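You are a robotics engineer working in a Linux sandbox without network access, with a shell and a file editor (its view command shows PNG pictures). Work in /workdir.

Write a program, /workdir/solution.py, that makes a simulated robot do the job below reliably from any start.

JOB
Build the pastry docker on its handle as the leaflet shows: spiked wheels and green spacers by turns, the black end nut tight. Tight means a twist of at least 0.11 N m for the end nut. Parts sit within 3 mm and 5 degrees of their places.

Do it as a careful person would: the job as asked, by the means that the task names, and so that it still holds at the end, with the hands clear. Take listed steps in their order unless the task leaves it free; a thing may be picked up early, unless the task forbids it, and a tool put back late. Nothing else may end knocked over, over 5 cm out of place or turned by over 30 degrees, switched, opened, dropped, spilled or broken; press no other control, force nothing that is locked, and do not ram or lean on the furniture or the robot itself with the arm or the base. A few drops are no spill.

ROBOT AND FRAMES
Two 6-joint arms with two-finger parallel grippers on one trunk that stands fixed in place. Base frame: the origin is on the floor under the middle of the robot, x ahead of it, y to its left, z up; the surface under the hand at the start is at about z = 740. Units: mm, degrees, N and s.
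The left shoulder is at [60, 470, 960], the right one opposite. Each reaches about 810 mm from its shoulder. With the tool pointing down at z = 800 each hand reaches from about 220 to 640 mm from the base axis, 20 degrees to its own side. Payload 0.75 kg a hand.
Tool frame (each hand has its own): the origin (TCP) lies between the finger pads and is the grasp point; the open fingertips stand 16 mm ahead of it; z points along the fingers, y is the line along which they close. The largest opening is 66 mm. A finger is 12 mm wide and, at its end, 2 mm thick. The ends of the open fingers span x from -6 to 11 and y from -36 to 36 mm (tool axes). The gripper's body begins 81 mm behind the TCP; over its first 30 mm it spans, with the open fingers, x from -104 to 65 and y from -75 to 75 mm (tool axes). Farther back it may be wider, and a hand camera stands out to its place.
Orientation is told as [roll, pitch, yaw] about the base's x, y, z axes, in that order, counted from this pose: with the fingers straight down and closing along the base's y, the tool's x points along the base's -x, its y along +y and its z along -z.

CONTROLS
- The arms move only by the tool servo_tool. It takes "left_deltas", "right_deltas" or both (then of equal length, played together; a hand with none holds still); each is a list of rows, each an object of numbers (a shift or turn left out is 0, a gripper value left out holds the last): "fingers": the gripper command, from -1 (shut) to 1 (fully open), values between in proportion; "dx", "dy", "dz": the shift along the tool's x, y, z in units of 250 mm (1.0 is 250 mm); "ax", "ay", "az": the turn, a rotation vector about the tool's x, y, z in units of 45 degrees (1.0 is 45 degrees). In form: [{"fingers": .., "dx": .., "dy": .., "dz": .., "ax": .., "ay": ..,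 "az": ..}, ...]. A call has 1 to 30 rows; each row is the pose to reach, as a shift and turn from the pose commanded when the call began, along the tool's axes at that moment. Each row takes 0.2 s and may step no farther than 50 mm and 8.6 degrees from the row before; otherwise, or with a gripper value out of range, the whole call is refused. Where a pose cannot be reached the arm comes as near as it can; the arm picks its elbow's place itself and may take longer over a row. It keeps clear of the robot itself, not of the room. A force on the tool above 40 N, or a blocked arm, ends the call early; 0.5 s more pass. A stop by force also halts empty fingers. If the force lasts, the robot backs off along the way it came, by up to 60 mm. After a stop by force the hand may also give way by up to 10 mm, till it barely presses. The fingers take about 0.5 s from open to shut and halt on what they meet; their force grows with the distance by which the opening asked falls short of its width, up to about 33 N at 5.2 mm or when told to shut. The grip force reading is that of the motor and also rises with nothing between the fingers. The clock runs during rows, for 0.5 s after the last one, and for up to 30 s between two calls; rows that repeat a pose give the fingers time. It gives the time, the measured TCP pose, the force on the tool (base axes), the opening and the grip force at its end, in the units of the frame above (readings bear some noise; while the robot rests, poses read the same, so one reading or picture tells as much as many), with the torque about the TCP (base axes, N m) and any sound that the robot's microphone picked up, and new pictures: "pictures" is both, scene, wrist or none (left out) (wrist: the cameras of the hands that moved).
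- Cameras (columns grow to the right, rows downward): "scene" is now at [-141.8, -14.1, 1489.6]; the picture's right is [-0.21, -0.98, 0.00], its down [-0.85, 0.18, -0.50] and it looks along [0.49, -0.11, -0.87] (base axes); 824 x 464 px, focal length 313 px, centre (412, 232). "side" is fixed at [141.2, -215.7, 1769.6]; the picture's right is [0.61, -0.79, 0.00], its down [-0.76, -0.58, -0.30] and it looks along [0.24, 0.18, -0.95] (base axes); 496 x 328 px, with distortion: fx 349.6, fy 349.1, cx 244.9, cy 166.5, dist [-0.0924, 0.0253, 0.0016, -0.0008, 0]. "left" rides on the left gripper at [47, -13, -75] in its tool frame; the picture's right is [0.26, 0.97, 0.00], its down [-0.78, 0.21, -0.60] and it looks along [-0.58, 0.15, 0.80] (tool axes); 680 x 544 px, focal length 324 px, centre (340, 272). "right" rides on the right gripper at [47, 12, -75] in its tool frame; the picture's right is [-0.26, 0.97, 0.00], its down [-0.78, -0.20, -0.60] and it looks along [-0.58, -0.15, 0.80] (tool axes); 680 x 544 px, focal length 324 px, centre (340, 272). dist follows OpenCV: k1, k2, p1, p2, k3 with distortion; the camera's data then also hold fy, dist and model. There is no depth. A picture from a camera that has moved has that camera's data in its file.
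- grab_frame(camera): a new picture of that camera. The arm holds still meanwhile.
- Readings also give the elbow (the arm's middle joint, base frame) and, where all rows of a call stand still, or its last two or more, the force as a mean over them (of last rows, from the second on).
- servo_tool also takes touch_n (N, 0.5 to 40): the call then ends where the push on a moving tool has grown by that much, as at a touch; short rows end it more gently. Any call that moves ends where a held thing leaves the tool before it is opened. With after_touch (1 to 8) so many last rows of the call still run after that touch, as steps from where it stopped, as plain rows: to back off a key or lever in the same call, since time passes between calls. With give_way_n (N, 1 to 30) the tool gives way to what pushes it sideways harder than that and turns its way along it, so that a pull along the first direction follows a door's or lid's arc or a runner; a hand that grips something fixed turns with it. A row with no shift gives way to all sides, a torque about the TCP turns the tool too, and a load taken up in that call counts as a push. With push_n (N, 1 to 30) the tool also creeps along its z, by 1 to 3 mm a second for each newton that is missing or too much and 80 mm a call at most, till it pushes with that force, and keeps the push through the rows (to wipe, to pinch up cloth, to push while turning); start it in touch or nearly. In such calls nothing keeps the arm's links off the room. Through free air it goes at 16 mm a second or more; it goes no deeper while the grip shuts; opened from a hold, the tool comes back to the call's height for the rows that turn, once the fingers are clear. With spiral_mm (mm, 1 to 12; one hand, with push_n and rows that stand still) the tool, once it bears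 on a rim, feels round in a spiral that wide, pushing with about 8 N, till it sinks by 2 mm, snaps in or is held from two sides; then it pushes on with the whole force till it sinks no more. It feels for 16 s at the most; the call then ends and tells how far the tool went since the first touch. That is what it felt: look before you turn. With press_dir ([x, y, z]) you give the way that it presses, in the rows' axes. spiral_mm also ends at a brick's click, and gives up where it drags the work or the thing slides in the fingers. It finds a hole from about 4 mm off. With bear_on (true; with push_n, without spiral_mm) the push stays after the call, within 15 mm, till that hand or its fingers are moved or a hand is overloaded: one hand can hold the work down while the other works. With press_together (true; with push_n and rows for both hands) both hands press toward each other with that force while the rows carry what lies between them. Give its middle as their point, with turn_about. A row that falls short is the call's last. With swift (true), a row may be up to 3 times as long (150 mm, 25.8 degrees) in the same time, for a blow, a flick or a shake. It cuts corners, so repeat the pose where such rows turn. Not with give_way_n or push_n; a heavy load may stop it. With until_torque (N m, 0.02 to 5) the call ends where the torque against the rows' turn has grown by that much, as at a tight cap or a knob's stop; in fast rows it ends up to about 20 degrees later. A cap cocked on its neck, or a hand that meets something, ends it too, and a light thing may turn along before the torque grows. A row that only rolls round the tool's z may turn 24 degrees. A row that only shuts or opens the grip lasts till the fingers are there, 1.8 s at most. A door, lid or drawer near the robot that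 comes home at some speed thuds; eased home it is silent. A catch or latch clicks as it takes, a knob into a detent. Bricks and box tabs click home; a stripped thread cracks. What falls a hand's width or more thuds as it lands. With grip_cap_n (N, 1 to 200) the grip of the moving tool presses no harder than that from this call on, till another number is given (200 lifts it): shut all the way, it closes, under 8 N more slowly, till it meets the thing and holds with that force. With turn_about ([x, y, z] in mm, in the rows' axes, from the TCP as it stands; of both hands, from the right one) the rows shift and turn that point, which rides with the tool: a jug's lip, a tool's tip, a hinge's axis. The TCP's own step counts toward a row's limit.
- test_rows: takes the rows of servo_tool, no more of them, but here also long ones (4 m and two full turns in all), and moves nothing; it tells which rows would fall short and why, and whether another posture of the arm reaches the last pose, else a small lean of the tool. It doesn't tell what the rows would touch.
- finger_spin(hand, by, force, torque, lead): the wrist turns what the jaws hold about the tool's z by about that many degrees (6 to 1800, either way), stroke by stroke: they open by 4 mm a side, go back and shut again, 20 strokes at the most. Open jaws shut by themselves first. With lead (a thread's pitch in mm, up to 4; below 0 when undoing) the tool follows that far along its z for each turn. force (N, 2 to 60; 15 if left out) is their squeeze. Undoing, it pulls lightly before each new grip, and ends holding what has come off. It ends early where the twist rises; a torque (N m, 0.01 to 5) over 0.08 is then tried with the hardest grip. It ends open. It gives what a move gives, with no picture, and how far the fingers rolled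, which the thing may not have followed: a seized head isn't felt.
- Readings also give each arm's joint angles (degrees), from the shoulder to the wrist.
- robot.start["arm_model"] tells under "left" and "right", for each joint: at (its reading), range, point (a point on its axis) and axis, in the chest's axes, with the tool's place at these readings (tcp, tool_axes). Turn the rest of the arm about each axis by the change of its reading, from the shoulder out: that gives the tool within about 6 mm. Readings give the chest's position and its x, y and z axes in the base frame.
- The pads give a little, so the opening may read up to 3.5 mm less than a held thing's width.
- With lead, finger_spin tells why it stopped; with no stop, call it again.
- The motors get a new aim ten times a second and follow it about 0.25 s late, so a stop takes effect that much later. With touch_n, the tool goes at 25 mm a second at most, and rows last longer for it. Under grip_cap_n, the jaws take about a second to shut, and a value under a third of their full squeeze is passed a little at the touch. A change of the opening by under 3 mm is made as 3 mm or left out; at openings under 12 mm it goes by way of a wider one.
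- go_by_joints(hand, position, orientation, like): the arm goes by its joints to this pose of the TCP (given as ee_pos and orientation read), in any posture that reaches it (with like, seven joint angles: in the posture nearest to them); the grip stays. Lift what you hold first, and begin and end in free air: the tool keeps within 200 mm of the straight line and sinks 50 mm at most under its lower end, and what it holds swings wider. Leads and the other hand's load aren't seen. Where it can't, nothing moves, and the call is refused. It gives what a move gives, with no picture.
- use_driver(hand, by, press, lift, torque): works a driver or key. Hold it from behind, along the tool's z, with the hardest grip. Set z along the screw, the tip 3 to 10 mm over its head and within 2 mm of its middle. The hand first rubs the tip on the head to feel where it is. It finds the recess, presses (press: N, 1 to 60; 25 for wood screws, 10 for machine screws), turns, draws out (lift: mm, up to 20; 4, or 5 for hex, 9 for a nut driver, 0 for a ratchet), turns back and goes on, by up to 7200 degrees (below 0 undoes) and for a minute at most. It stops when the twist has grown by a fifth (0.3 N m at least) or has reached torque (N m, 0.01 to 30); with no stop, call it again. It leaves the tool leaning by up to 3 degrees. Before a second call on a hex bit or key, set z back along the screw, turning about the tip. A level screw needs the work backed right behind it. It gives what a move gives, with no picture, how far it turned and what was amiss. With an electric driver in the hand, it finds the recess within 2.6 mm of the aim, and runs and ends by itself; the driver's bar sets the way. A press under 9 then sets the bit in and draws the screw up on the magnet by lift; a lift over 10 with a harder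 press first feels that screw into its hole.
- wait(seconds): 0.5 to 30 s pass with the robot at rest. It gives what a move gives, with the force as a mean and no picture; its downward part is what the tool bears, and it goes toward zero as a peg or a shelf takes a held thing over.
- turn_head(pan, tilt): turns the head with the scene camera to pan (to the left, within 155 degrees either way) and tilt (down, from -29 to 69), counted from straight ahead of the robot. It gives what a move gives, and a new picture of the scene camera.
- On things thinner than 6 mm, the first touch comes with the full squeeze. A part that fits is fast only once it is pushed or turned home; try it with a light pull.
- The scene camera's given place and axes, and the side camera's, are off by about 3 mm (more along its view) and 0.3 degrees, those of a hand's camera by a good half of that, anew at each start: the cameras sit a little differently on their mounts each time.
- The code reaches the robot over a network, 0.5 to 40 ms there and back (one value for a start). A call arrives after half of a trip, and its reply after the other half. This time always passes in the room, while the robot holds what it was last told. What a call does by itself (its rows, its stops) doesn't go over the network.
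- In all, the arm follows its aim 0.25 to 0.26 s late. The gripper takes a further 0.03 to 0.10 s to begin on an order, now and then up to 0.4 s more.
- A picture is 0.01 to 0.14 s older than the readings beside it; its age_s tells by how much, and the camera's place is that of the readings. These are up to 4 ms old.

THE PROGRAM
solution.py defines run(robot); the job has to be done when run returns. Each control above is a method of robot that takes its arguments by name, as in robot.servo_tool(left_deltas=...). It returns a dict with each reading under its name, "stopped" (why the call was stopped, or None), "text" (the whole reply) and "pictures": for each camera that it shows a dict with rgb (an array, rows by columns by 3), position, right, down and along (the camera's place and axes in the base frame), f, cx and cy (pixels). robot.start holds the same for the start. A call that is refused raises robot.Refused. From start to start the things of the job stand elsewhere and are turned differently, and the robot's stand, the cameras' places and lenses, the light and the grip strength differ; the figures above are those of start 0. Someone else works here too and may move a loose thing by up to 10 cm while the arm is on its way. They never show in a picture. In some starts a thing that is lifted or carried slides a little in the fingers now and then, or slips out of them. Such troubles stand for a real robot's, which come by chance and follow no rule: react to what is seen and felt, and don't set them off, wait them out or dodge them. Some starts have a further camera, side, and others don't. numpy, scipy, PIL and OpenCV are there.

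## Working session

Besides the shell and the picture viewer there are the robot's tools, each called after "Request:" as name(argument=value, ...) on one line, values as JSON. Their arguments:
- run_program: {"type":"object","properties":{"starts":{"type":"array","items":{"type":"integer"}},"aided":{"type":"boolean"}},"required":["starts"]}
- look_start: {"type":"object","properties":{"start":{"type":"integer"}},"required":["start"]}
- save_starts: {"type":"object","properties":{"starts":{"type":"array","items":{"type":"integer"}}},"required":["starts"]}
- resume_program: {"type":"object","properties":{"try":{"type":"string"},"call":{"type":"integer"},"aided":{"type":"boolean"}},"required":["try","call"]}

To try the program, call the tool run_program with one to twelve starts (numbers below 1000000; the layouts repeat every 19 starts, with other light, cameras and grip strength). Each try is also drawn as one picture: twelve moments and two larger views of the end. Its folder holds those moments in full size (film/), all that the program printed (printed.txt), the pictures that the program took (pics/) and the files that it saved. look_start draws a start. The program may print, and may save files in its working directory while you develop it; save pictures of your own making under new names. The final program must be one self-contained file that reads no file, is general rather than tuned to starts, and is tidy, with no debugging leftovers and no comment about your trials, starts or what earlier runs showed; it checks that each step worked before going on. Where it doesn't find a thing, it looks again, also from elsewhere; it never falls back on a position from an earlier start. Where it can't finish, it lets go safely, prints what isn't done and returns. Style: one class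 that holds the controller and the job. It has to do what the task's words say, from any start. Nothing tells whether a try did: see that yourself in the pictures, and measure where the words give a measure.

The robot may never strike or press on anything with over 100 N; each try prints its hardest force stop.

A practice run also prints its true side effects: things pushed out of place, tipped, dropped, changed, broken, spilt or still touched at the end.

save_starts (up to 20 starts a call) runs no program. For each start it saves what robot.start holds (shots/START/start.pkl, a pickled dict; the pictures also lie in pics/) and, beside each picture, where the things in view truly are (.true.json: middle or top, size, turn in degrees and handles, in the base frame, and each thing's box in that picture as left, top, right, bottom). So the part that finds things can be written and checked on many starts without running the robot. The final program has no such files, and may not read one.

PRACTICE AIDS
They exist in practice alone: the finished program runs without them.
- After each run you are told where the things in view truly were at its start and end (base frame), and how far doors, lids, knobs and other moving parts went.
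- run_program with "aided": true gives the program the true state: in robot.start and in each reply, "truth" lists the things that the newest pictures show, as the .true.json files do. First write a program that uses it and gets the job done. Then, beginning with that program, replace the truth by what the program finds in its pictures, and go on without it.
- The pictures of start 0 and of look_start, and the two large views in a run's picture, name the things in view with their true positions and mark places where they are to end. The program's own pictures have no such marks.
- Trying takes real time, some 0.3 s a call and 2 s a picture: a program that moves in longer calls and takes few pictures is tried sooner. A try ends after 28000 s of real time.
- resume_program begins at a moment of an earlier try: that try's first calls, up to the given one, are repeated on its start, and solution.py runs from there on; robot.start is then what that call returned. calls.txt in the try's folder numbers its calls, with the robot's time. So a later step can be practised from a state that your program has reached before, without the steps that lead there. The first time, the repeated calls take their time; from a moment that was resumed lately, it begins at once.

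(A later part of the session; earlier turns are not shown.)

View /workdir/pics/scenes0.png

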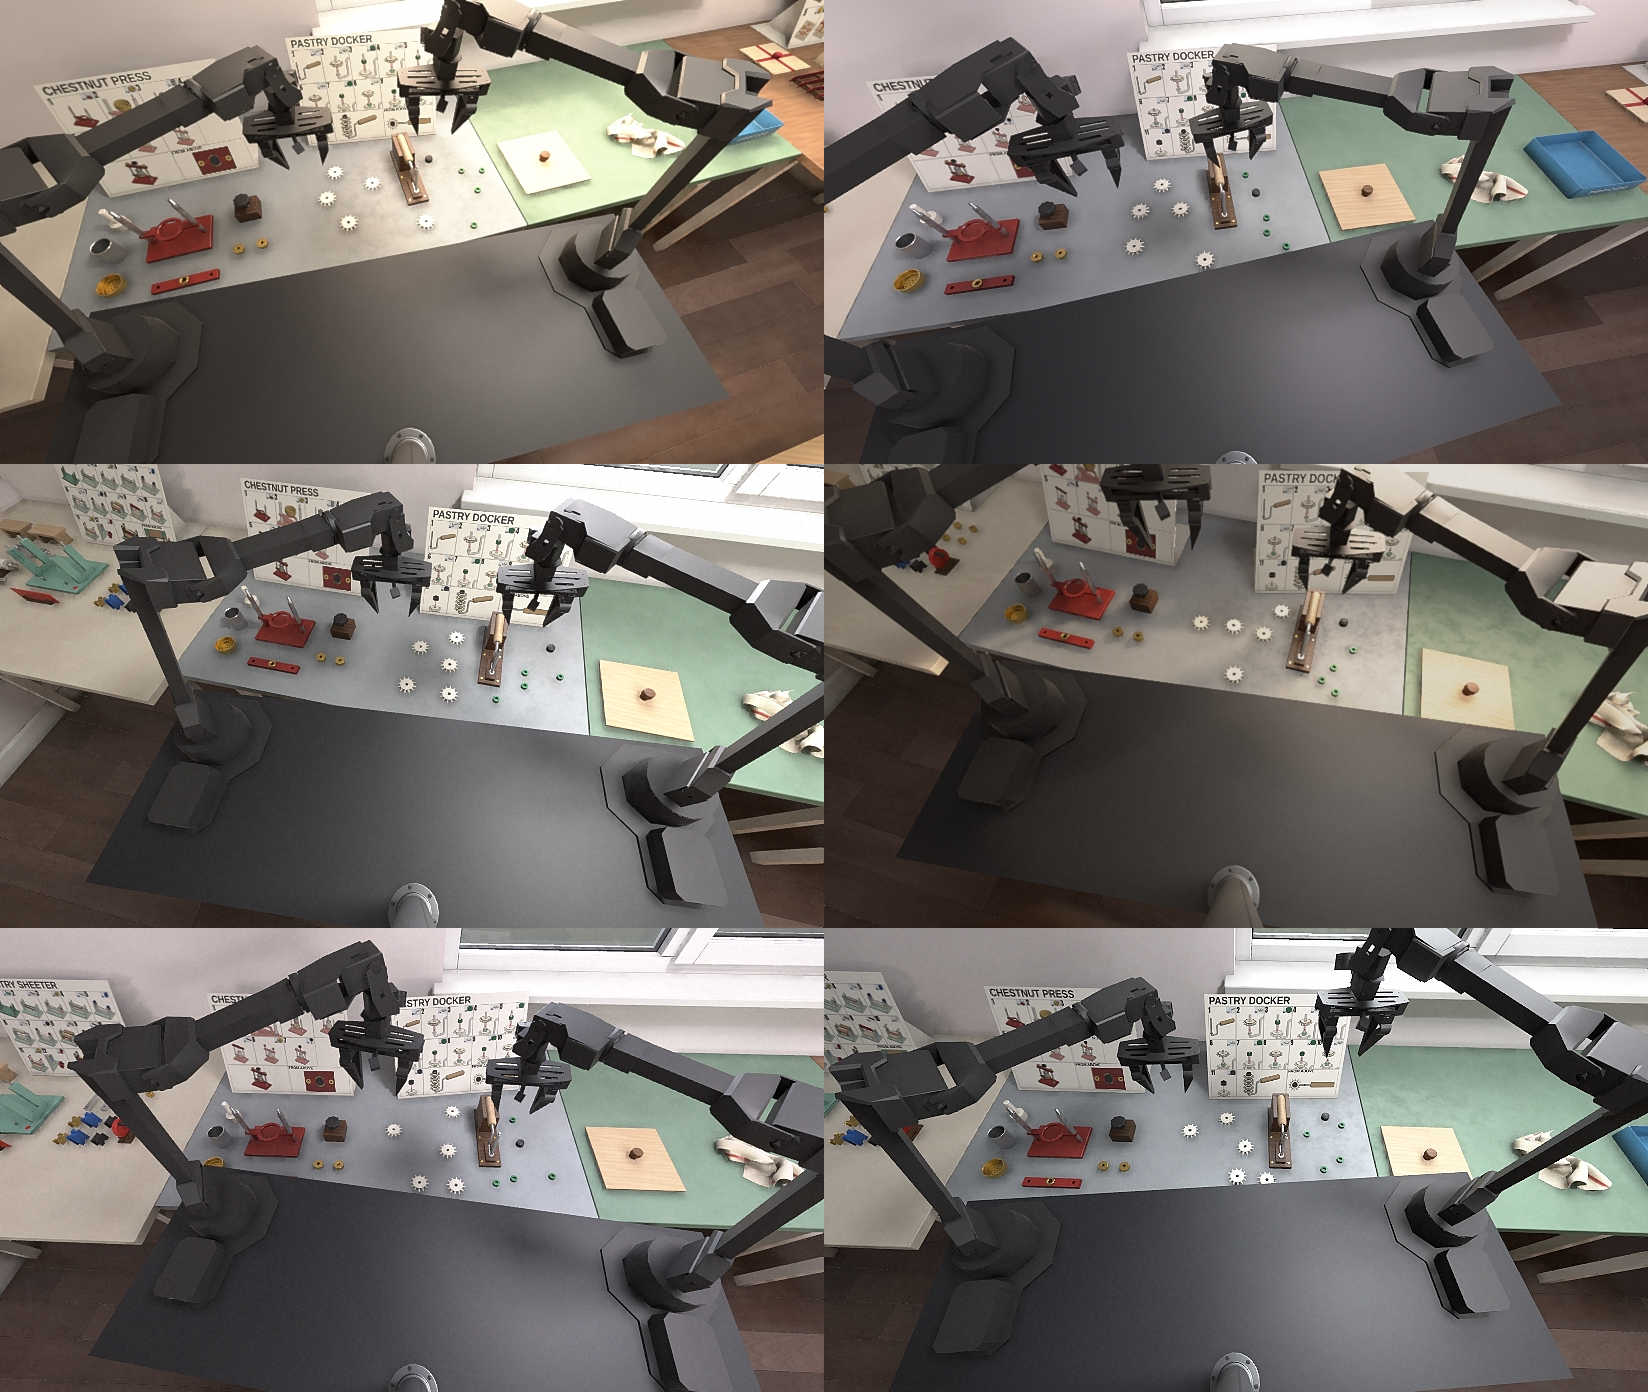

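View /workdir/pics/scenes6.png

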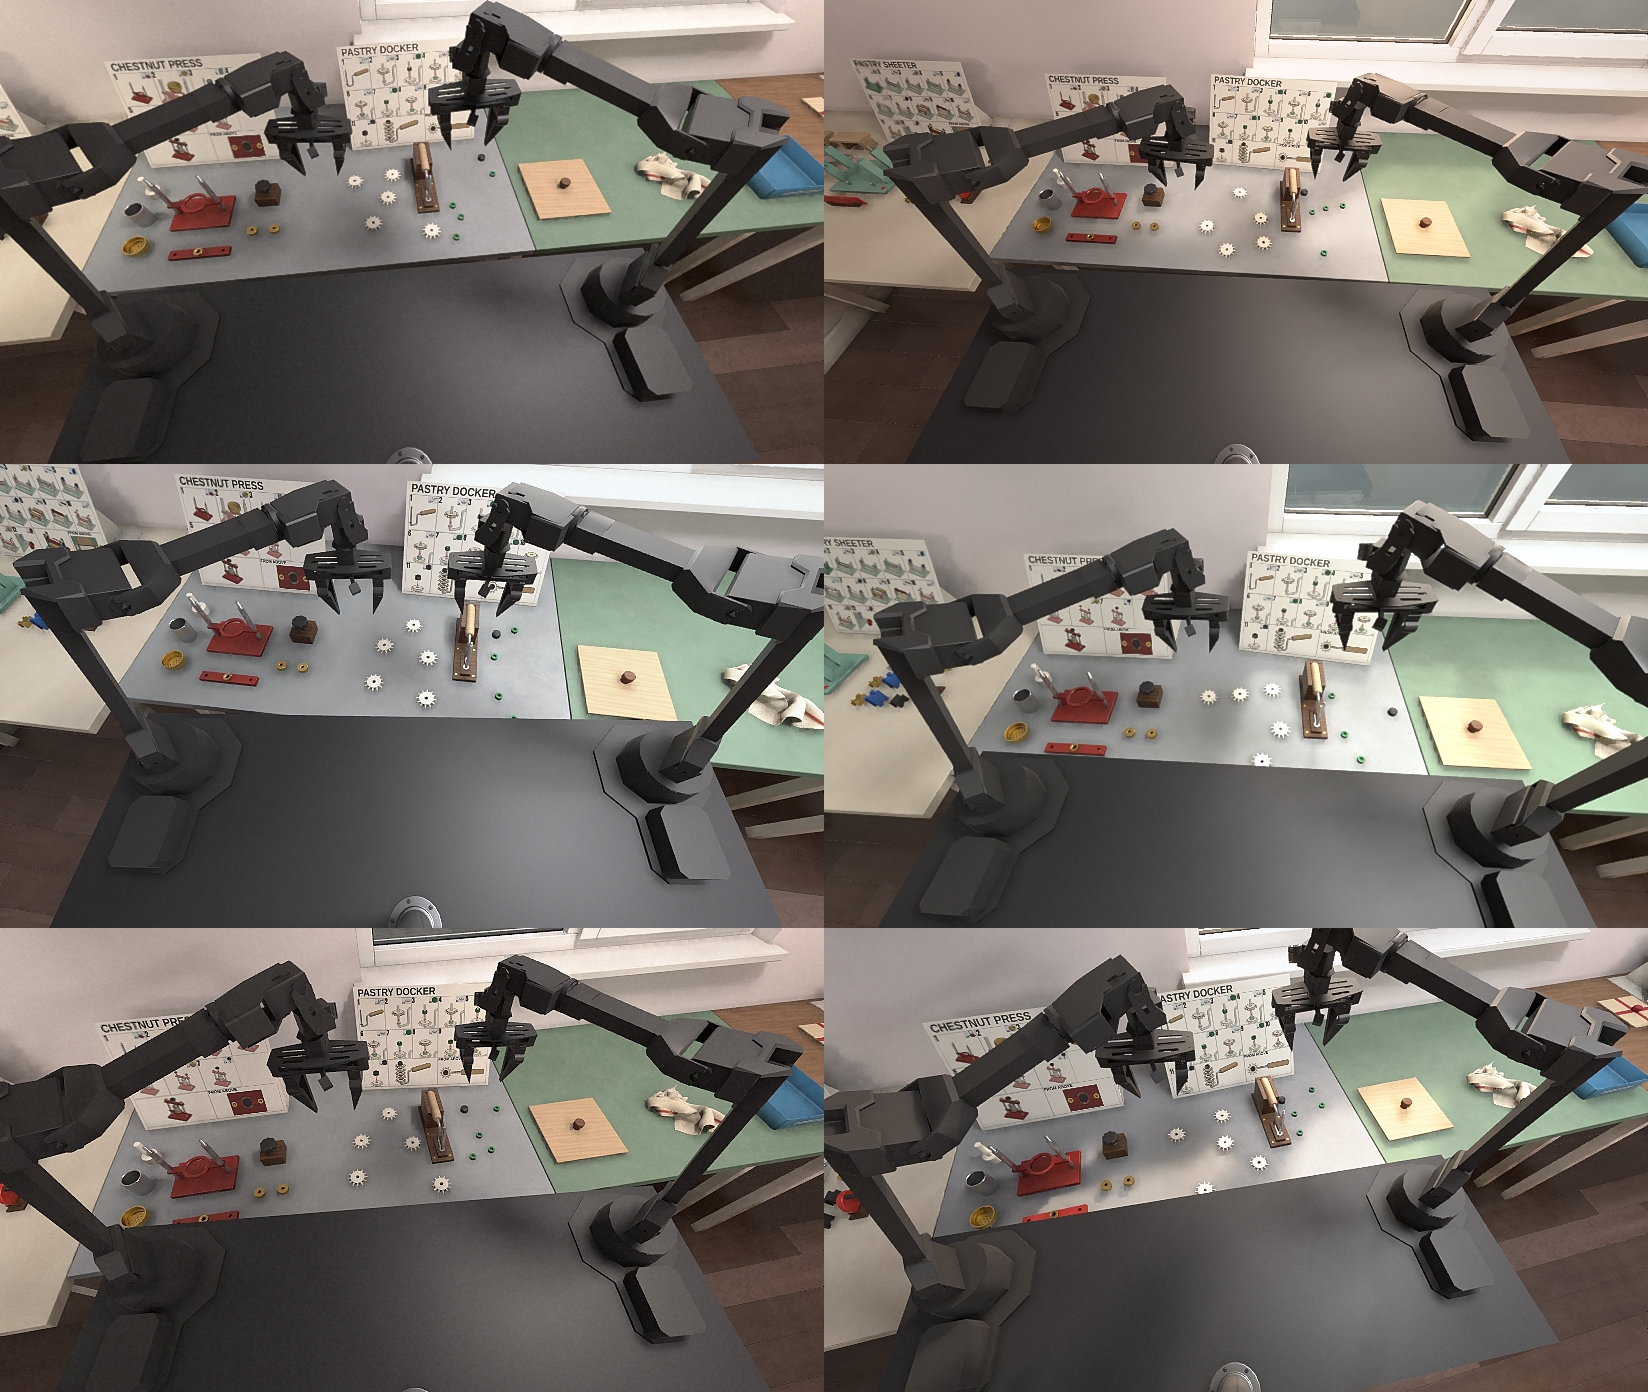

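```bash
cd /workdir; python3 -c "
from PIL import Image
import glob
W=Image.new('RGB',(680*3,544*2))
for k,i in enumerate([1,3,7]):
    W.paste(Image.open(f'shots/{i}/pics/000_left.png'),(680*k,0))
    W.paste(Image.open(f'shots/{i}/pics/000_right.png'),(680*k,544))
W.save(f'pics/wr.png')
im=Image.open('shots/18/pics/000_right.png').rotate(180).resize((1360,1088),Image.LANCZOS); im.save('pics/a.png')
"
```

```text
(no output)
```

View /workdir/pics/wr.png

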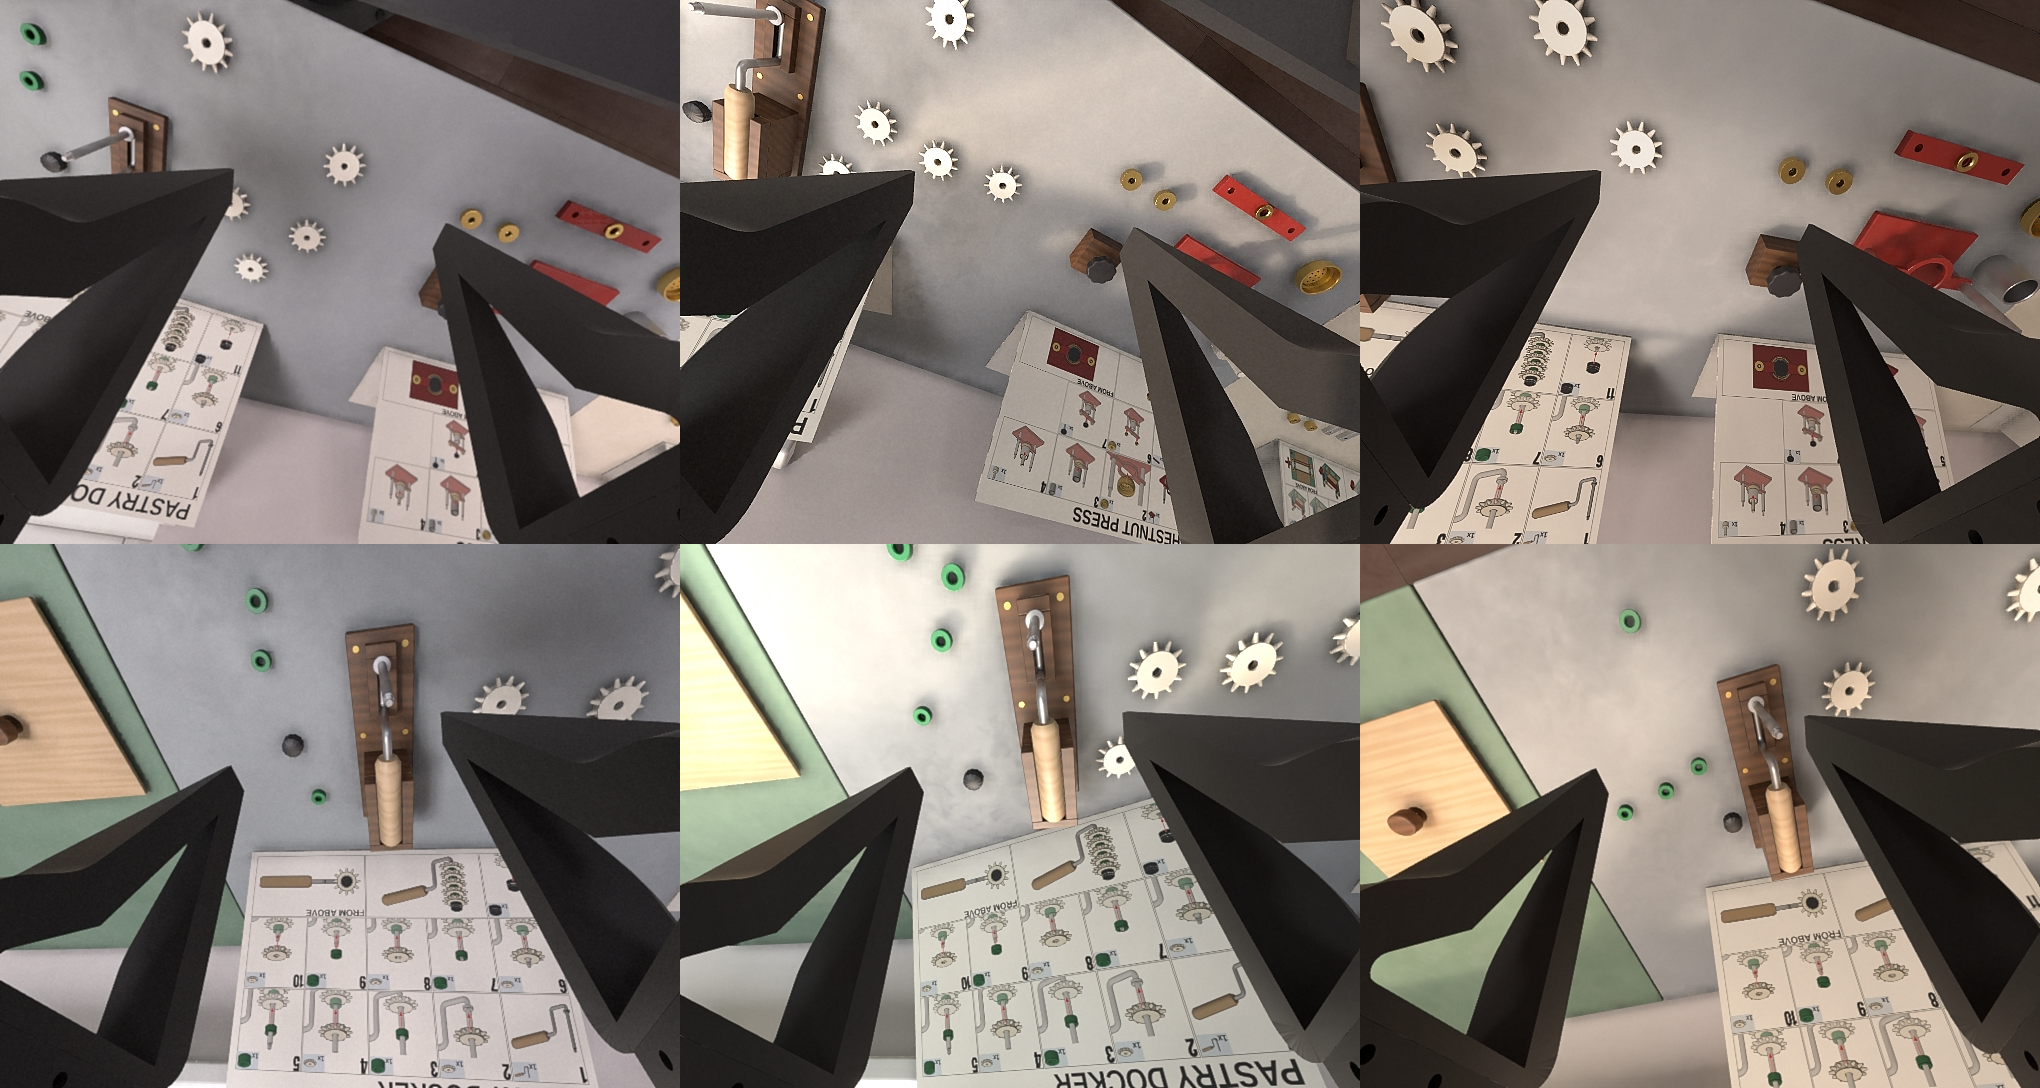

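Request:
look_start(start=3)

```text
clock: 0.0
left_ee_pos: [301.2, 187.3, 1116.6]
left_orientation: [0.5, 0.4, 0.0]
left_wrist_force: [0.9, 0.5, -0.3]
left_wrist_torque: [-0.03, -0.04, 0.0]
left_opening: 65.9
left_grasp_force: 0.1
left_joint angles: [49.5, 3.9, 0.0, 74.3, 0.0, 102.4, 49.5]
left_elbow: [112.2, 409.1, 1254.9]
right_ee_pos: [340.7, -95.5, 1015.6]
right_orientation: [-0.7, 0.6, 0.1]
right_wrist_force: [-0.3, -0.6, 0.2]
right_wrist_torque: [0.02, 0.0, -0.01]
right_opening: 65.9
right_grasp_force: 0.1
right_joint angles: [53.1, 22.9, 0.0, 66.8, 0.0, 91.3, 53.0]
right_elbow: [163.0, -332.9, 1213.1]
chest position: [-0.0, 0.0, 960.1]
chest axes: [[1.0, 0.0, 0.0], [0.0, 1.0, 0.0], [0.0, 0.0, 1.0]]
head pan, tilt: [8.6, 64.1]
pictures: runs/002_start3/pics/000_scene.png, runs/002_start3/pics/000_right.png, runs/002_start3/pics/000_left.png, runs/002_start3/pics/000_side.png
```

```bash
cd /workdir; python3 -c "
from PIL import Image
im=Image.open('shots/3/pics/000_right.png').crop((200,240,600,544)).rotate(180).resize((1200,912),Image.LANCZOS)
im2=Image.open('shots/3/pics/000_right.png').crop((200,0,500,300)).resize((900,900),Image.LANCZOS)
W=Image.new('RGB',(2100,912)); W.paste(im,(0,0)); W.paste(im2,(1200,0)); W.save('pics/a.png')
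"
```

```text
(no output)
```

View /workdir/pics/a.png

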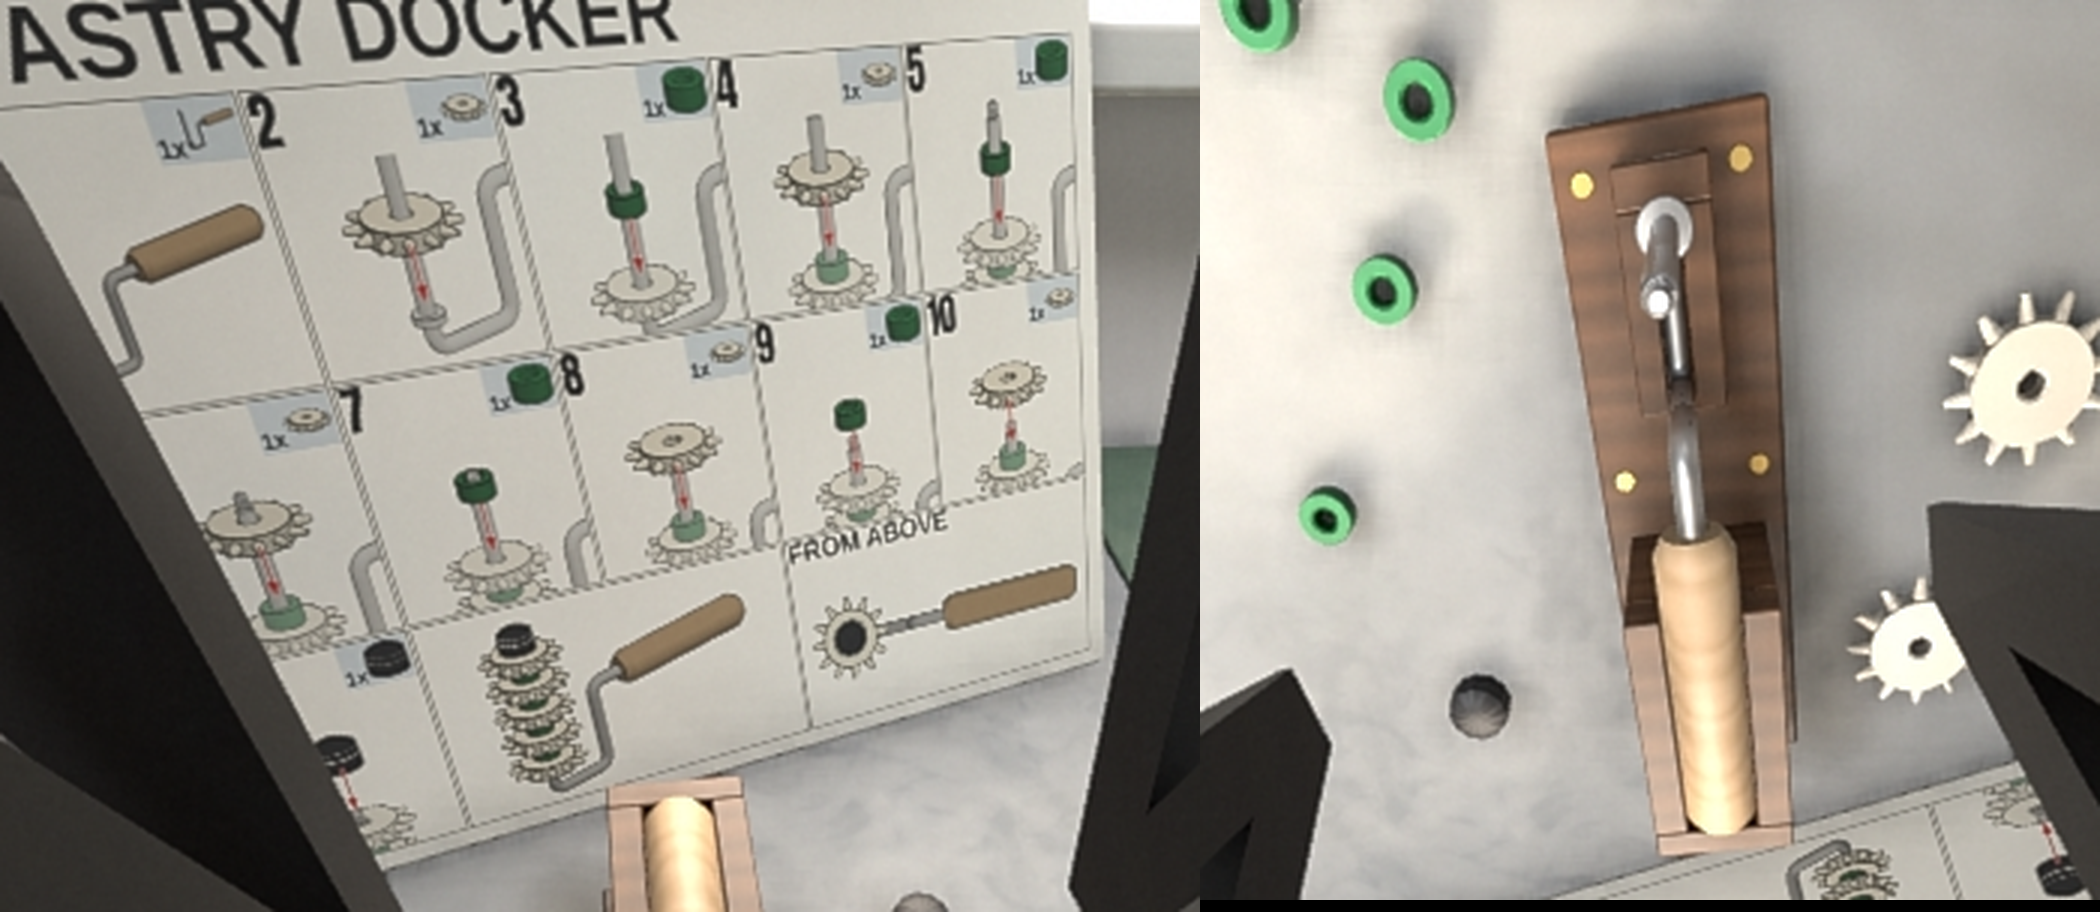

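View /workdir/runs/002_start3/pics/000_right.png

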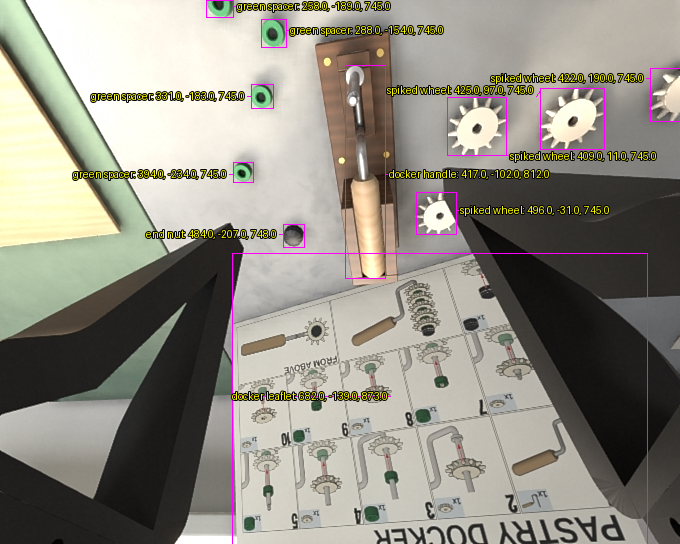

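```bash
cd /workdir; mkdir -p dev; cat > dev/base.py <<'E'
import numpy as np, pickle, time
from scipy.spatial.transform import Rotation as Rot
R0=np.diag([-1.,1.,-1.])
def rpy2R(o): return Rot.from_euler('xyz',o,degrees=True).as_matrix()@R0
class B:
    def __init__(s,robot):
        s.r=robot; s.last=robot.start; s.log=[]; s.keep(robot.start,'start')
    def keep(s,rep,tag):
        s.last=rep
        e={k:v for k,v in rep.items()}; e['tag']=tag
        s.log.append(e); return rep
    def save(s): pickle.dump(s.log,open('log.pkl','wb'))
    def pose(s,h): return np.array(s.last[h+'_ee_pos'],float), rpy2R(s.last[h+'_orientation'])
    def rows(s,h,p,R,step=30,astep=7,fingers=None,hold=0):
        p0,Rc=s.pose(h)
        d=Rc.T@(np.array(p,float)-p0); w=Rot.from_matrix(Rc.T@R).as_rotvec(degrees=True)
        n=int(max(1,np.ceil(np.linalg.norm(d)/step),np.ceil(np.linalg.norm(w)/astep)))
        rows=[]
        for i in list(range(1,n+1))+[n]*hold:
            t=i/n
            row=dict(dx=d[0]*t/250,dy=d[1]*t/250,dz=d[2]*t/250,ax=w[0]*t/45,ay=w[1]*t/45,az=w[2]*t/45)
            if fingers is not None: row['fingers']=fingers
            rows.append({k:float(v) for k,v in row.items()})
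        return rows
    def move(s,h,p,o,tag='',step=30,fingers=None,hold=0,**kw):
        R=rpy2R(o) if np.shape(o)==(3,) else o
        rep=s.r.servo_tool(**{h+'_deltas':s.rows(h,p,R,step=step,fingers=fingers,hold=hold)},**kw)
        s.keep(rep,tag); s.show(h,tag,p); return rep
    def show(s,h,tag,p=None):
        rep=s.last
        print(tag,h,'t',rep['clock'],'want',None if p is None else np.round(p,1),'got',rep[h+'_ee_pos'],rep[h+'_orientation'],'F',rep[h+'_wrist_force'],'T',rep[h+'_wrist_torque'],'open',rep[h+'_opening'],rep[h+'_grasp_force'],rep['stopped'])
    def grip(s,h,f,tag='grip',n=1,**kw):
        rep=s.r.servo_tool(**{h+'_deltas':[{'fingers':f}]*n},**kw); s.keep(rep,tag); s.show(h,tag); return rep
    def pic(s,cam,tag='pic'):
        rep=s.r.grab_frame(camera=cam); last=s.last; s.keep(rep,tag)
        if 'left_ee_pos' not in rep: s.last=last
        return rep
E
cat > dev/e1.py <<'E'
def run(robot):
    b=B(robot)
    T=robot.start['truth']; print(type(T), T if not isinstance(T,list) else T[:2])
    H=[t for t in (T if isinstance(T,list) else T['things']) if t['name']=='docker handle'][0]
    a=np.radians(H['yaw']+90); u=np.array([np.cos(a),np.sin(a),0]); v=np.array([-u[1],u[0],0])
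    tip=np.array(H['centre'],float)-84*u; tip[2]=873
    try:
        b.move('left',[300,250,1000],[0,0,0],'lpark')
        for off,o in [((0,0,130),(0,0,0)),((0,0,80),(0,0,0)),((0,0,80),(0,0,0)),((0,0,45),(0,0,0)),((30,0,45),(0,0,0)),((0,30,45),(0,0,0)),((-30,0,45),(0,0,0)),((0,-30,45),(0,0,0)),((0,0,45),(0,0,0)),
                      ((0,0,45),(0,0,45)),((0,0,45),(0,0,90)),((0,0,45),(0,0,-45)),((0,0,45),(0,0,-90)),((0,0,60),(0,0,0)),((0,-60,45),(25,0,90)),((0,-100,-20),(35,0,90)),((40,-120,-30),(35,0,90)),((0,-60,60),(0,0,45)),((-40,0,60),(0,-25,0)),((60,0,100),(0,25,0))]:
            b.move('right',tip+off,o,'v',hold=1)
            r=b.pic('right')
        print(r['text']); print(r.keys())
        b.move('right',[400,-100,1000],[0,0,0],'v',hold=1)
        b.move('left',[400,100,960],[-50,0,-90],'v',hold=1); b.pic('left'); b.pic('scene'); b.pic('side')
        b.move('right',[400,-100,1000],[0,0,80],'v',hold=1); b.pic('left'); b.pic('scene'); b.pic('side')
    finally:
        b.save()
E
cat dev/base.py dev/e1.py > solution.py
```

```text
(no output)
```

Request:
run_program(starts=[0], aided=true)

```text
start 0: the program ran to its end; ended at 49 s after 50 calls; force stops 0; side effects: none; picture: runs/003_start0/film.png
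truly, at the start (base frame, mm): spiked wheel middle [303.0, -153.0, 745.0], turned -118.0 degrees; green spacer middle [451.0, -367.0, 745.0], turned 100.0 degrees; spiked wheel middle [344.0, 59.0, 745.0], turned -77.0 degrees; green spacer middle [265.0, -282.0, 745.0], turned 55.0 degrees; spiked wheel middle [469.0, -26.0, 745.0], turned 113.0 degrees; green spacer middle [462.0, -304.0, 745.0], turned -73.0 degrees; spiked wheel middle [441.0, 111.0, 745.0], turned -141.0 degrees; green spacer middle [381.0, -330.0, 745.0], turned -133.0 degrees; spiked wheel middle [534.0, 80.0, 745.0], turned 93.0 degrees; end nut middle [529.0, -215.0, 748.0], turned -48.0 degrees; large thumb nut middle [324.0, 290.0, 748.0], turned -86.0 degrees; docker handle middle [480.0, -140.0, 812.0], turned -86.0 degrees; screw spindle middle [441.0, 329.0, 774.0], turned -86.0 degrees; spindle block middle [441.0, 329.0, 757.0], turned -86.0 degrees; large thumb nut middle [319.0, 350.0, 748.0], turned -86.0 degrees
truly, at the end (base frame, mm): spiked wheel middle [303.0, -153.0, 745.0], turned -118.0 degrees; green spacer middle [451.0, -367.0, 745.0], turned 100.0 degrees; spiked wheel middle [344.0, 59.0, 745.0], turned -77.0 degrees; green spacer middle [265.0, -282.0, 745.0], turned 55.0 degrees; spiked wheel middle [469.0, -26.0, 745.0], turned 113.0 degrees; green spacer middle [462.0, -304.0, 745.0], turned -73.0 degrees; spiked wheel middle [441.0, 111.0, 745.0], turned -141.0 degrees; green spacer middle [381.0, -330.0, 745.0], turned -133.0 degrees; spiked wheel middle [534.0, 80.0, 745.0], turned 93.0 degrees; end nut middle [529.0, -215.0, 748.0], turned -48.0 degrees; docker handle middle [480.0, -140.0, 812.0], turned -86.0 degrees; screw spindle middle [441.0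, 329.0, 774.0], turned -86.0 degrees; large thumb nut middle [324.0, 290.0, 748.0], turned -86.0 degrees; spindle block middle [441.0, 329.0, 757.0], turned -86.0 degrees; large thumb nut middle [319.0, 350.0, 748.0], turned -86.0 degrees; docker leaflet middle [747.0, -65.0, 873.0], turned -94.0 degrees
.1, 1.0, -0.2] F [8.0, 7.7, -0.3] T [-0.19, 0.16, -0.05] open 66.0 0.1 None
v right t 11.2 want [ 396.2 -175.9  918. ] got [394.7, -174.7, 917.8] [0.0, 0.2, 0.1] F [8.7, 7.3, -0.6] T [-0.2, 0.16, 0.02] open 66.0 0.0 None
v right t 12.2 want [ 396.2 -145.9  918. ] got [396.7, -148.0, 931.8] [1.3, -1.2, 0.1] F [-7.4, -6.1, -1.8] T [0.18, -0.18, 0.01] open 66.0 0.0 None
v right t 14.3 want [ 396.2 -145.9  918. ] got [396.0, -145.4, 918.0] [-0.1, 0.0, 44.9] F [-6.1, -6.3, 0.0] T [0.0, 0.08, -0.03] open 66.0 0.1 None
v right t 16.5 want [ 396.2 -145.9  918. ] got [396.7, -144.5, 917.7] [-0.1, 0.0, 89.9] F [-1.6, -1.8, 1.3] T [-0.16, 0.11, 0.0] open 66.0 0.0 None
v right t 21.3 want [ 396.2 -145.9  918. ] got [396.6, -145.1, 916.8] [0.0, -0.2, -44.4] F [3.8, 2.9, 2.2] T [-0.19, 0.17, 0.01] open 66.0 0.1 None
v right t 23.4 want [ 396.2 -145.9  918. ] got [396.4, -145.3, 916.8] [-0.1, 0.0, -90.0] F [2.6, 2.9, 2.1] T [-0.1, 0.09, 0.06] open 66.0 0.1 None
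v right t 26.8 want [ 396.2 -145.9  933. ] got [394.5, -147.4, 921.3] [-0.8, 1.1, -0.3] F [0.1, 0.1, -4.1] T [0.19, -0.13, -0.02] open 66.0 0.0 None
v right t 30.4 want [ 396.2 -205.9  918. ] got [396.5, -204.7, 931.2] [24.0, -1.0, 89.8] F [-7.5, -3.0, -0.6] T [-0.01, -0.03, 0.0] open 66.0 0.0 None
v right t 31.9 want [ 396.2 -245.9  853. ] got [398.3, -245.0, 856.1] [34.3, -0.2, 90.1] F [0.1, -0.2, 1.8] T [-0.15, 0.12, 0.06] open 66.0 0.1 None
v right t 33.0 want [ 436.2 -265.9  843. ] got [433.7, -264.3, 840.5] [35.8, 0.0, 90.1] F [-8.4, -3.1, 1.6] T [0.05, -0.09, -0.06] open 66.0 0.1 None
v right t 35.6 want [ 396.2 -205.9  933. ] got [398.3, -209.5, 919.6] [0.3, 1.8, 44.8] F [8.1, 6.3, -0.9] T [-0.14, 0.26, 0.01] open 66.0 0.1 None
v right t 38.0 want [ 356.2 -145.9  933. ] got [355.7, -144.3, 937.5] [0.2, -26.4, 0.1] F [4.9, 5.4, -0.2] T [0.15, -0.01, 0.05] open 66.0 0.1 None
v right t 40.3 want [ 456.2 -145.9  973. ] got [452.4, -146.0, 978.2] [1.0, 23.1, 0.5] F [-1.3, -0.6, 0.8] T [-0.04, -0.06, -0.02] open 66.0 0.0 None
taken
dict_keys(['stopped', 'text', 'taken', 'truth', 'pictures'])
v right t 41.9 want [ 400 -100 1000] got [401.0, -101.1, 983.7] [-1.5, 1.9, 0.0] F [10.4, 10.4, 2.8] T [-0.15, 0.23, -0.02] open 66.0 0.2 None
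v left t 45.2 want [400 100 960] got [389.5, 119.4, 972.1] [-44.3, 3.4, -79.8] F [-13.1, 10.6, -2.4] T [-0.01, -0.18, 0.11] open 66.0 0.1 None
v right t 48.5 want [ 400 -100 1000] got [399.5, -99.2, 1001.2] [-0.3, 0.2, 79.9] F [8.7, 8.9, 2.1] T [-0.22, 0.09, -0.05] open 66.0 0.0 None
```

```bash
cd /workdir; ls runs/003_start0 runs/003_start0/pics | head -100; head -12 runs/003_start0/printed.txt | cut -c1-400; head -20 runs/003_start0/calls.txt | cut -c1-300
cat > dev/sheet.py <<'E'
import sys
from PIL import Image, ImageDraw
def sheet(files,out,cols=3,scale=1.0,crop=None):
    ims=[Image.open(f).convert('RGB') for f in files]
    if crop: ims=[i.crop(crop) for i in ims]
    ims=[i.resize((int(i.width*scale),int(i.height*scale)),Image.LANCZOS) for i in ims]
    w=max(i.width for i in ims); h=max(i.height for i in ims)
    W=Image.new('RGB',(w*cols,h*((len(ims)+cols-1)//cols)))
    for k,(i,f) in enumerate(zip(ims,files)):
        ImageDraw.Draw(i).text((4,4),f.split('/')[-1],fill=(255,0,255))
        W.paste(i,(w*(k%cols),h*(k//cols)))
    W.save(out)
if __name__=='__main__':
    sheet(sys.argv[4:],sys.argv[1],int(sys.argv[2]),float(sys.argv[3]))
E
python3 dev/sheet.py pics/a.png 3 0.9 $(ls runs/003_start0/pics/*_right.png | sed -n '2,3p;5,8p')
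```

```text
runs/003_start0:
calls.txt
film
film.png
log.pkl
pics
printed.txt
solution.py

runs/003_start0/pics:
000_left.json
000_left.png
000_right.json
000_right.png
000_scene.json
000_scene.png
000_side.json
000_side.png
003_right.json
003_right.png
005_right.json
005_right.png
008_right.json
008_right.png
010_right.json
010_right.png
012_right.json
012_right.png
014_right.json
014_right.png
016_right.json
016_right.png
019_right.json
019_right.png
021_right.json
021_right.png
023_right.json
023_right.png
026_right.json
026_right.png
028_right.json
028_right.png
031_right.json
031_right.png
033_right.json
033_right.png
036_right.json
036_right.png
038_right.json
038_right.png
040_right.json
040_right.png
043_right.json
043_right.png
045_right.json
045_right.png
047_right.json
047_right.png
051_left.json
051_left.png
052_scene.json
052_scene.png
053_side.json
053_side.png
055_left.json
055_left.png
056_scene.json
056_scene.png
057_side.json
057_side.png
<class 'list'> [{'name': 'spiked wheel', 'centre': [303.0, -153.0, 745.0], 'size': [54.0, 54.0, 10.0], 'yaw': -118.0, 'tilt': 0, 'foot_top_z': [740.0, 750.0]}, {'name': 'green spacer', 'centre': [451.0, -367.0, 745.0], 'size': [19.0, 19.0, 10.0], 'yaw': 100.0, 'tilt': 0, 'foot_top_z': [740.0, 750.0]}]
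lpark left t 1.6 want [ 300  250 1000] got [299.9, 247.1, 998.9] [0.5, 0.7, 0.2] F [5.6, -5.2, 1.6] T [0.17, 0.08, 0.04] open 66.0 0.0 None
v right t 3.1 want [ 396.2 -145.9 1003. ] got [394.7, -147.3, 1006.7] [0.1, 0.1, 0.2] F [-4.2, -3.6, 0.3] T [-0.23, 0.14, -0.02] open 66.0 0.1 None
v right t 4.3 want [ 396.2 -145.9  953. ] got [398.8, -144.3, 956.7] [0.5, -0.5, -0.2] F [1.4, -0.5, 4.6] T [-0.14, 0.24, 0.04] open 66.0 0.1 None
v right t 5.2 want [ 396.2 -145.9  953. ] got [396.9, -145.9, 951.9] [0.1, 0.0, -0.2] F [-0.3, -0.2, 2.2] T [0.0, 0.01, 0.03] open 66.0 0.1 None
v right t 6.5 want [ 396.2 -145.9  918. ] got [396.1, -145.6, 918.8] [-0.4, -0.1, 0.1] F [1.3, -0.1, 3.3] T [-0.16, 0.14, -0.02] open 66.0 0.0 None
v right t 7.7 want [ 426.2 -145.9  918. ] got [422.9, -146.2, 914.0] [-0.1, 0.5, 0.3] F [-8.2, -6.4, -1.6] T [0.08, -0.17, -0.01] open 66.0 0.1 None
v right t 8.9 want [ 396.2 -115.9  918. ] got [397.7, -117.4, 915.8] [-0.1, 0.1, -0.3] F [-6.7, -6.5, -0.2] T [0.13, -0.03, 0.02] open 66.0 0.0 None
v right t 10.0 want [ 366.2 -145.9  918. ] got [367.0, -145.8, 906.7] [-1.1, 1.0, -0.2] F [8.0, 7.7, -0.3] T [-0.19, 0.16, -0.05] open 66.0 0.1 None
v right t 11.2 want [ 396.2 -175.9  918. ] got [394.7, -174.7, 917.8] [0.0, 0.2, 0.1] F [8.7, 7.3, -0.6] T [-0.2, 0.16, 0.02] open 66.0 0.0 None
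v right t 12.2 want [ 396.2 -145.9  918. ] got [396.7, -148.0, 931.8] [1.3, -1.2, 0.1] F [-7.4, -6.1, -1.8] T [0.18, -0.18, 0.01] open 66.0 0.0 None
v right t 14.3 want [ 396.2 -145.9  918. ] got [396.0, -145.4, 918.0] [-0.1, 0.0, 44.9] F [-6.1, -6.3, 0.0] T [0.0, 0.08, -0.03] open 66.0 0.1 None
1 1.6 s servo_tool
2 3.1 s servo_tool
3 3.1 s grab_frame
4 4.3 s servo_tool
5 4.3 s grab_frame
6 5.2 s servo_tool
7 5.3 s grab_frame
8 6.5 s servo_tool
9 6.5 s grab_frame
10 7.7 s servo_tool
11 7.7 s grab_frame
12 8.9 s servo_tool
13 8.9 s grab_frame
14 10.0 s servo_tool
15 10.0 s grab_frame
16 11.2 s servo_tool
17 11.2 s grab_frame
18 12.2 s servo_tool
19 12.2 s grab_frame
20 14.3 s servo_tool
```

View /workdir/pics/a.png

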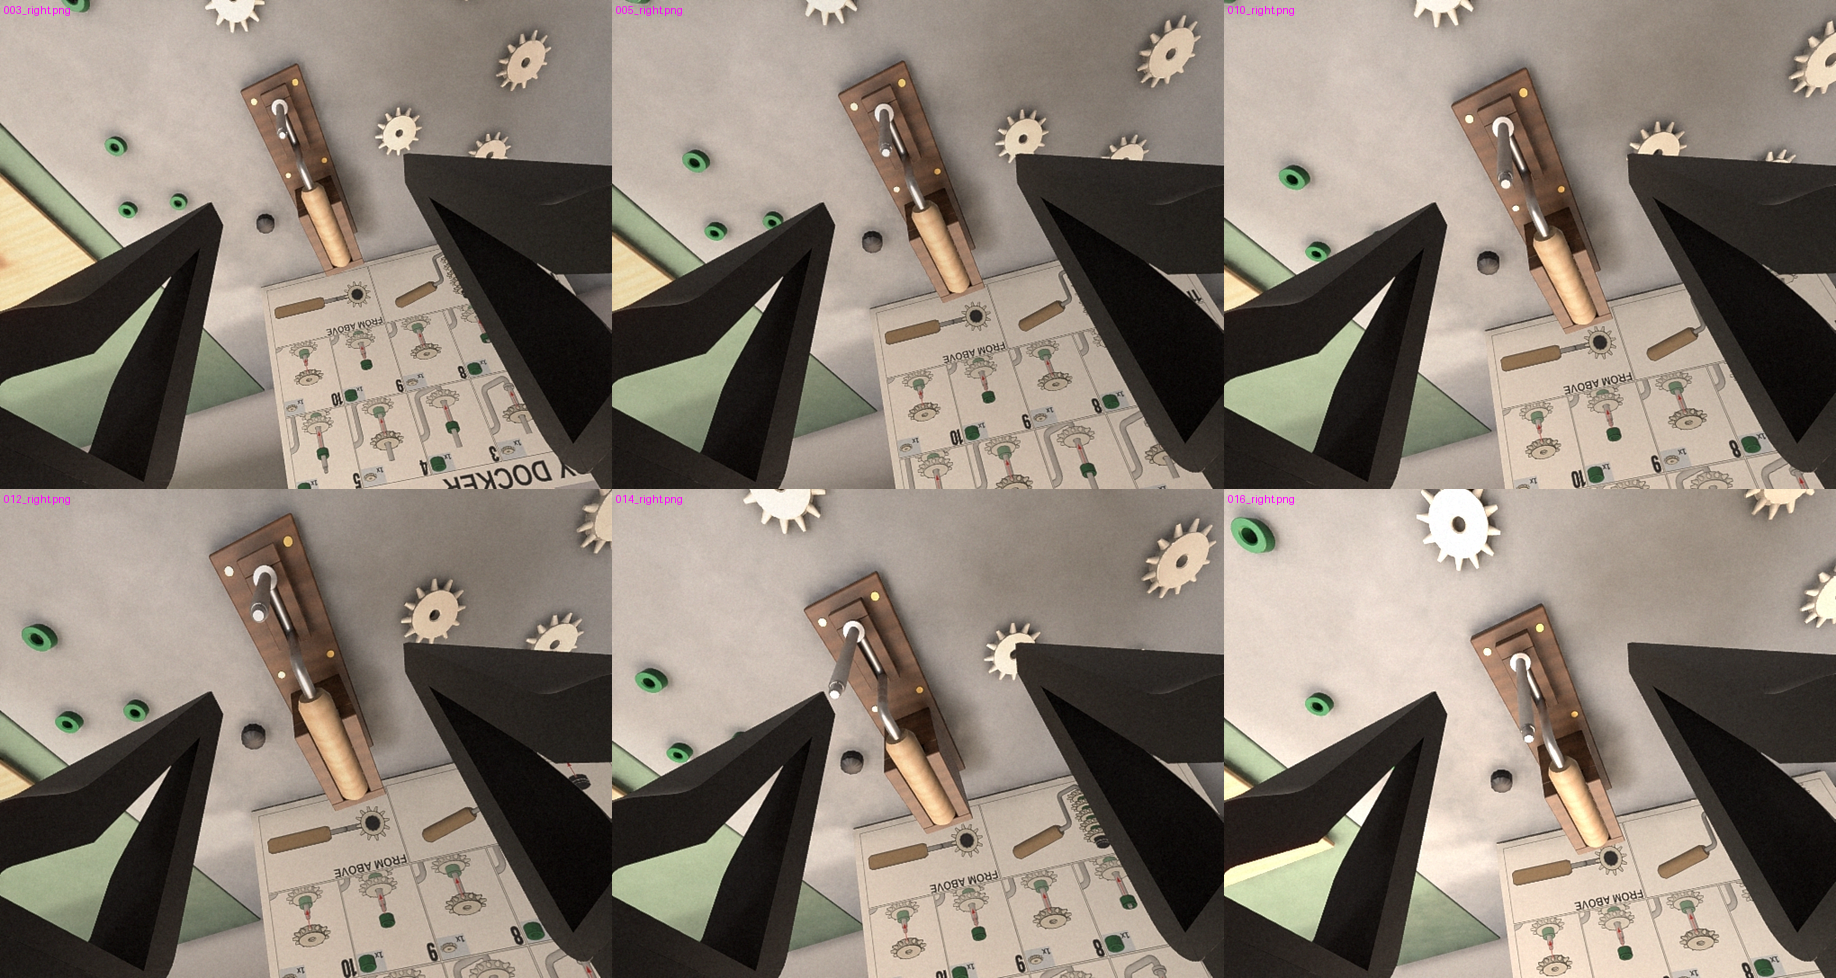

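```bash
cd /workdir; python3 dev/sheet.py pics/a.png 3 1.0 runs/003_start0/pics/{036,038,040,045,051,055}_[rl]*.png; python3 dev/sheet.py pics/b.png 2 1.6 runs/003_start0/pics/{053,057}_side.png
```

```text
(no output)
```

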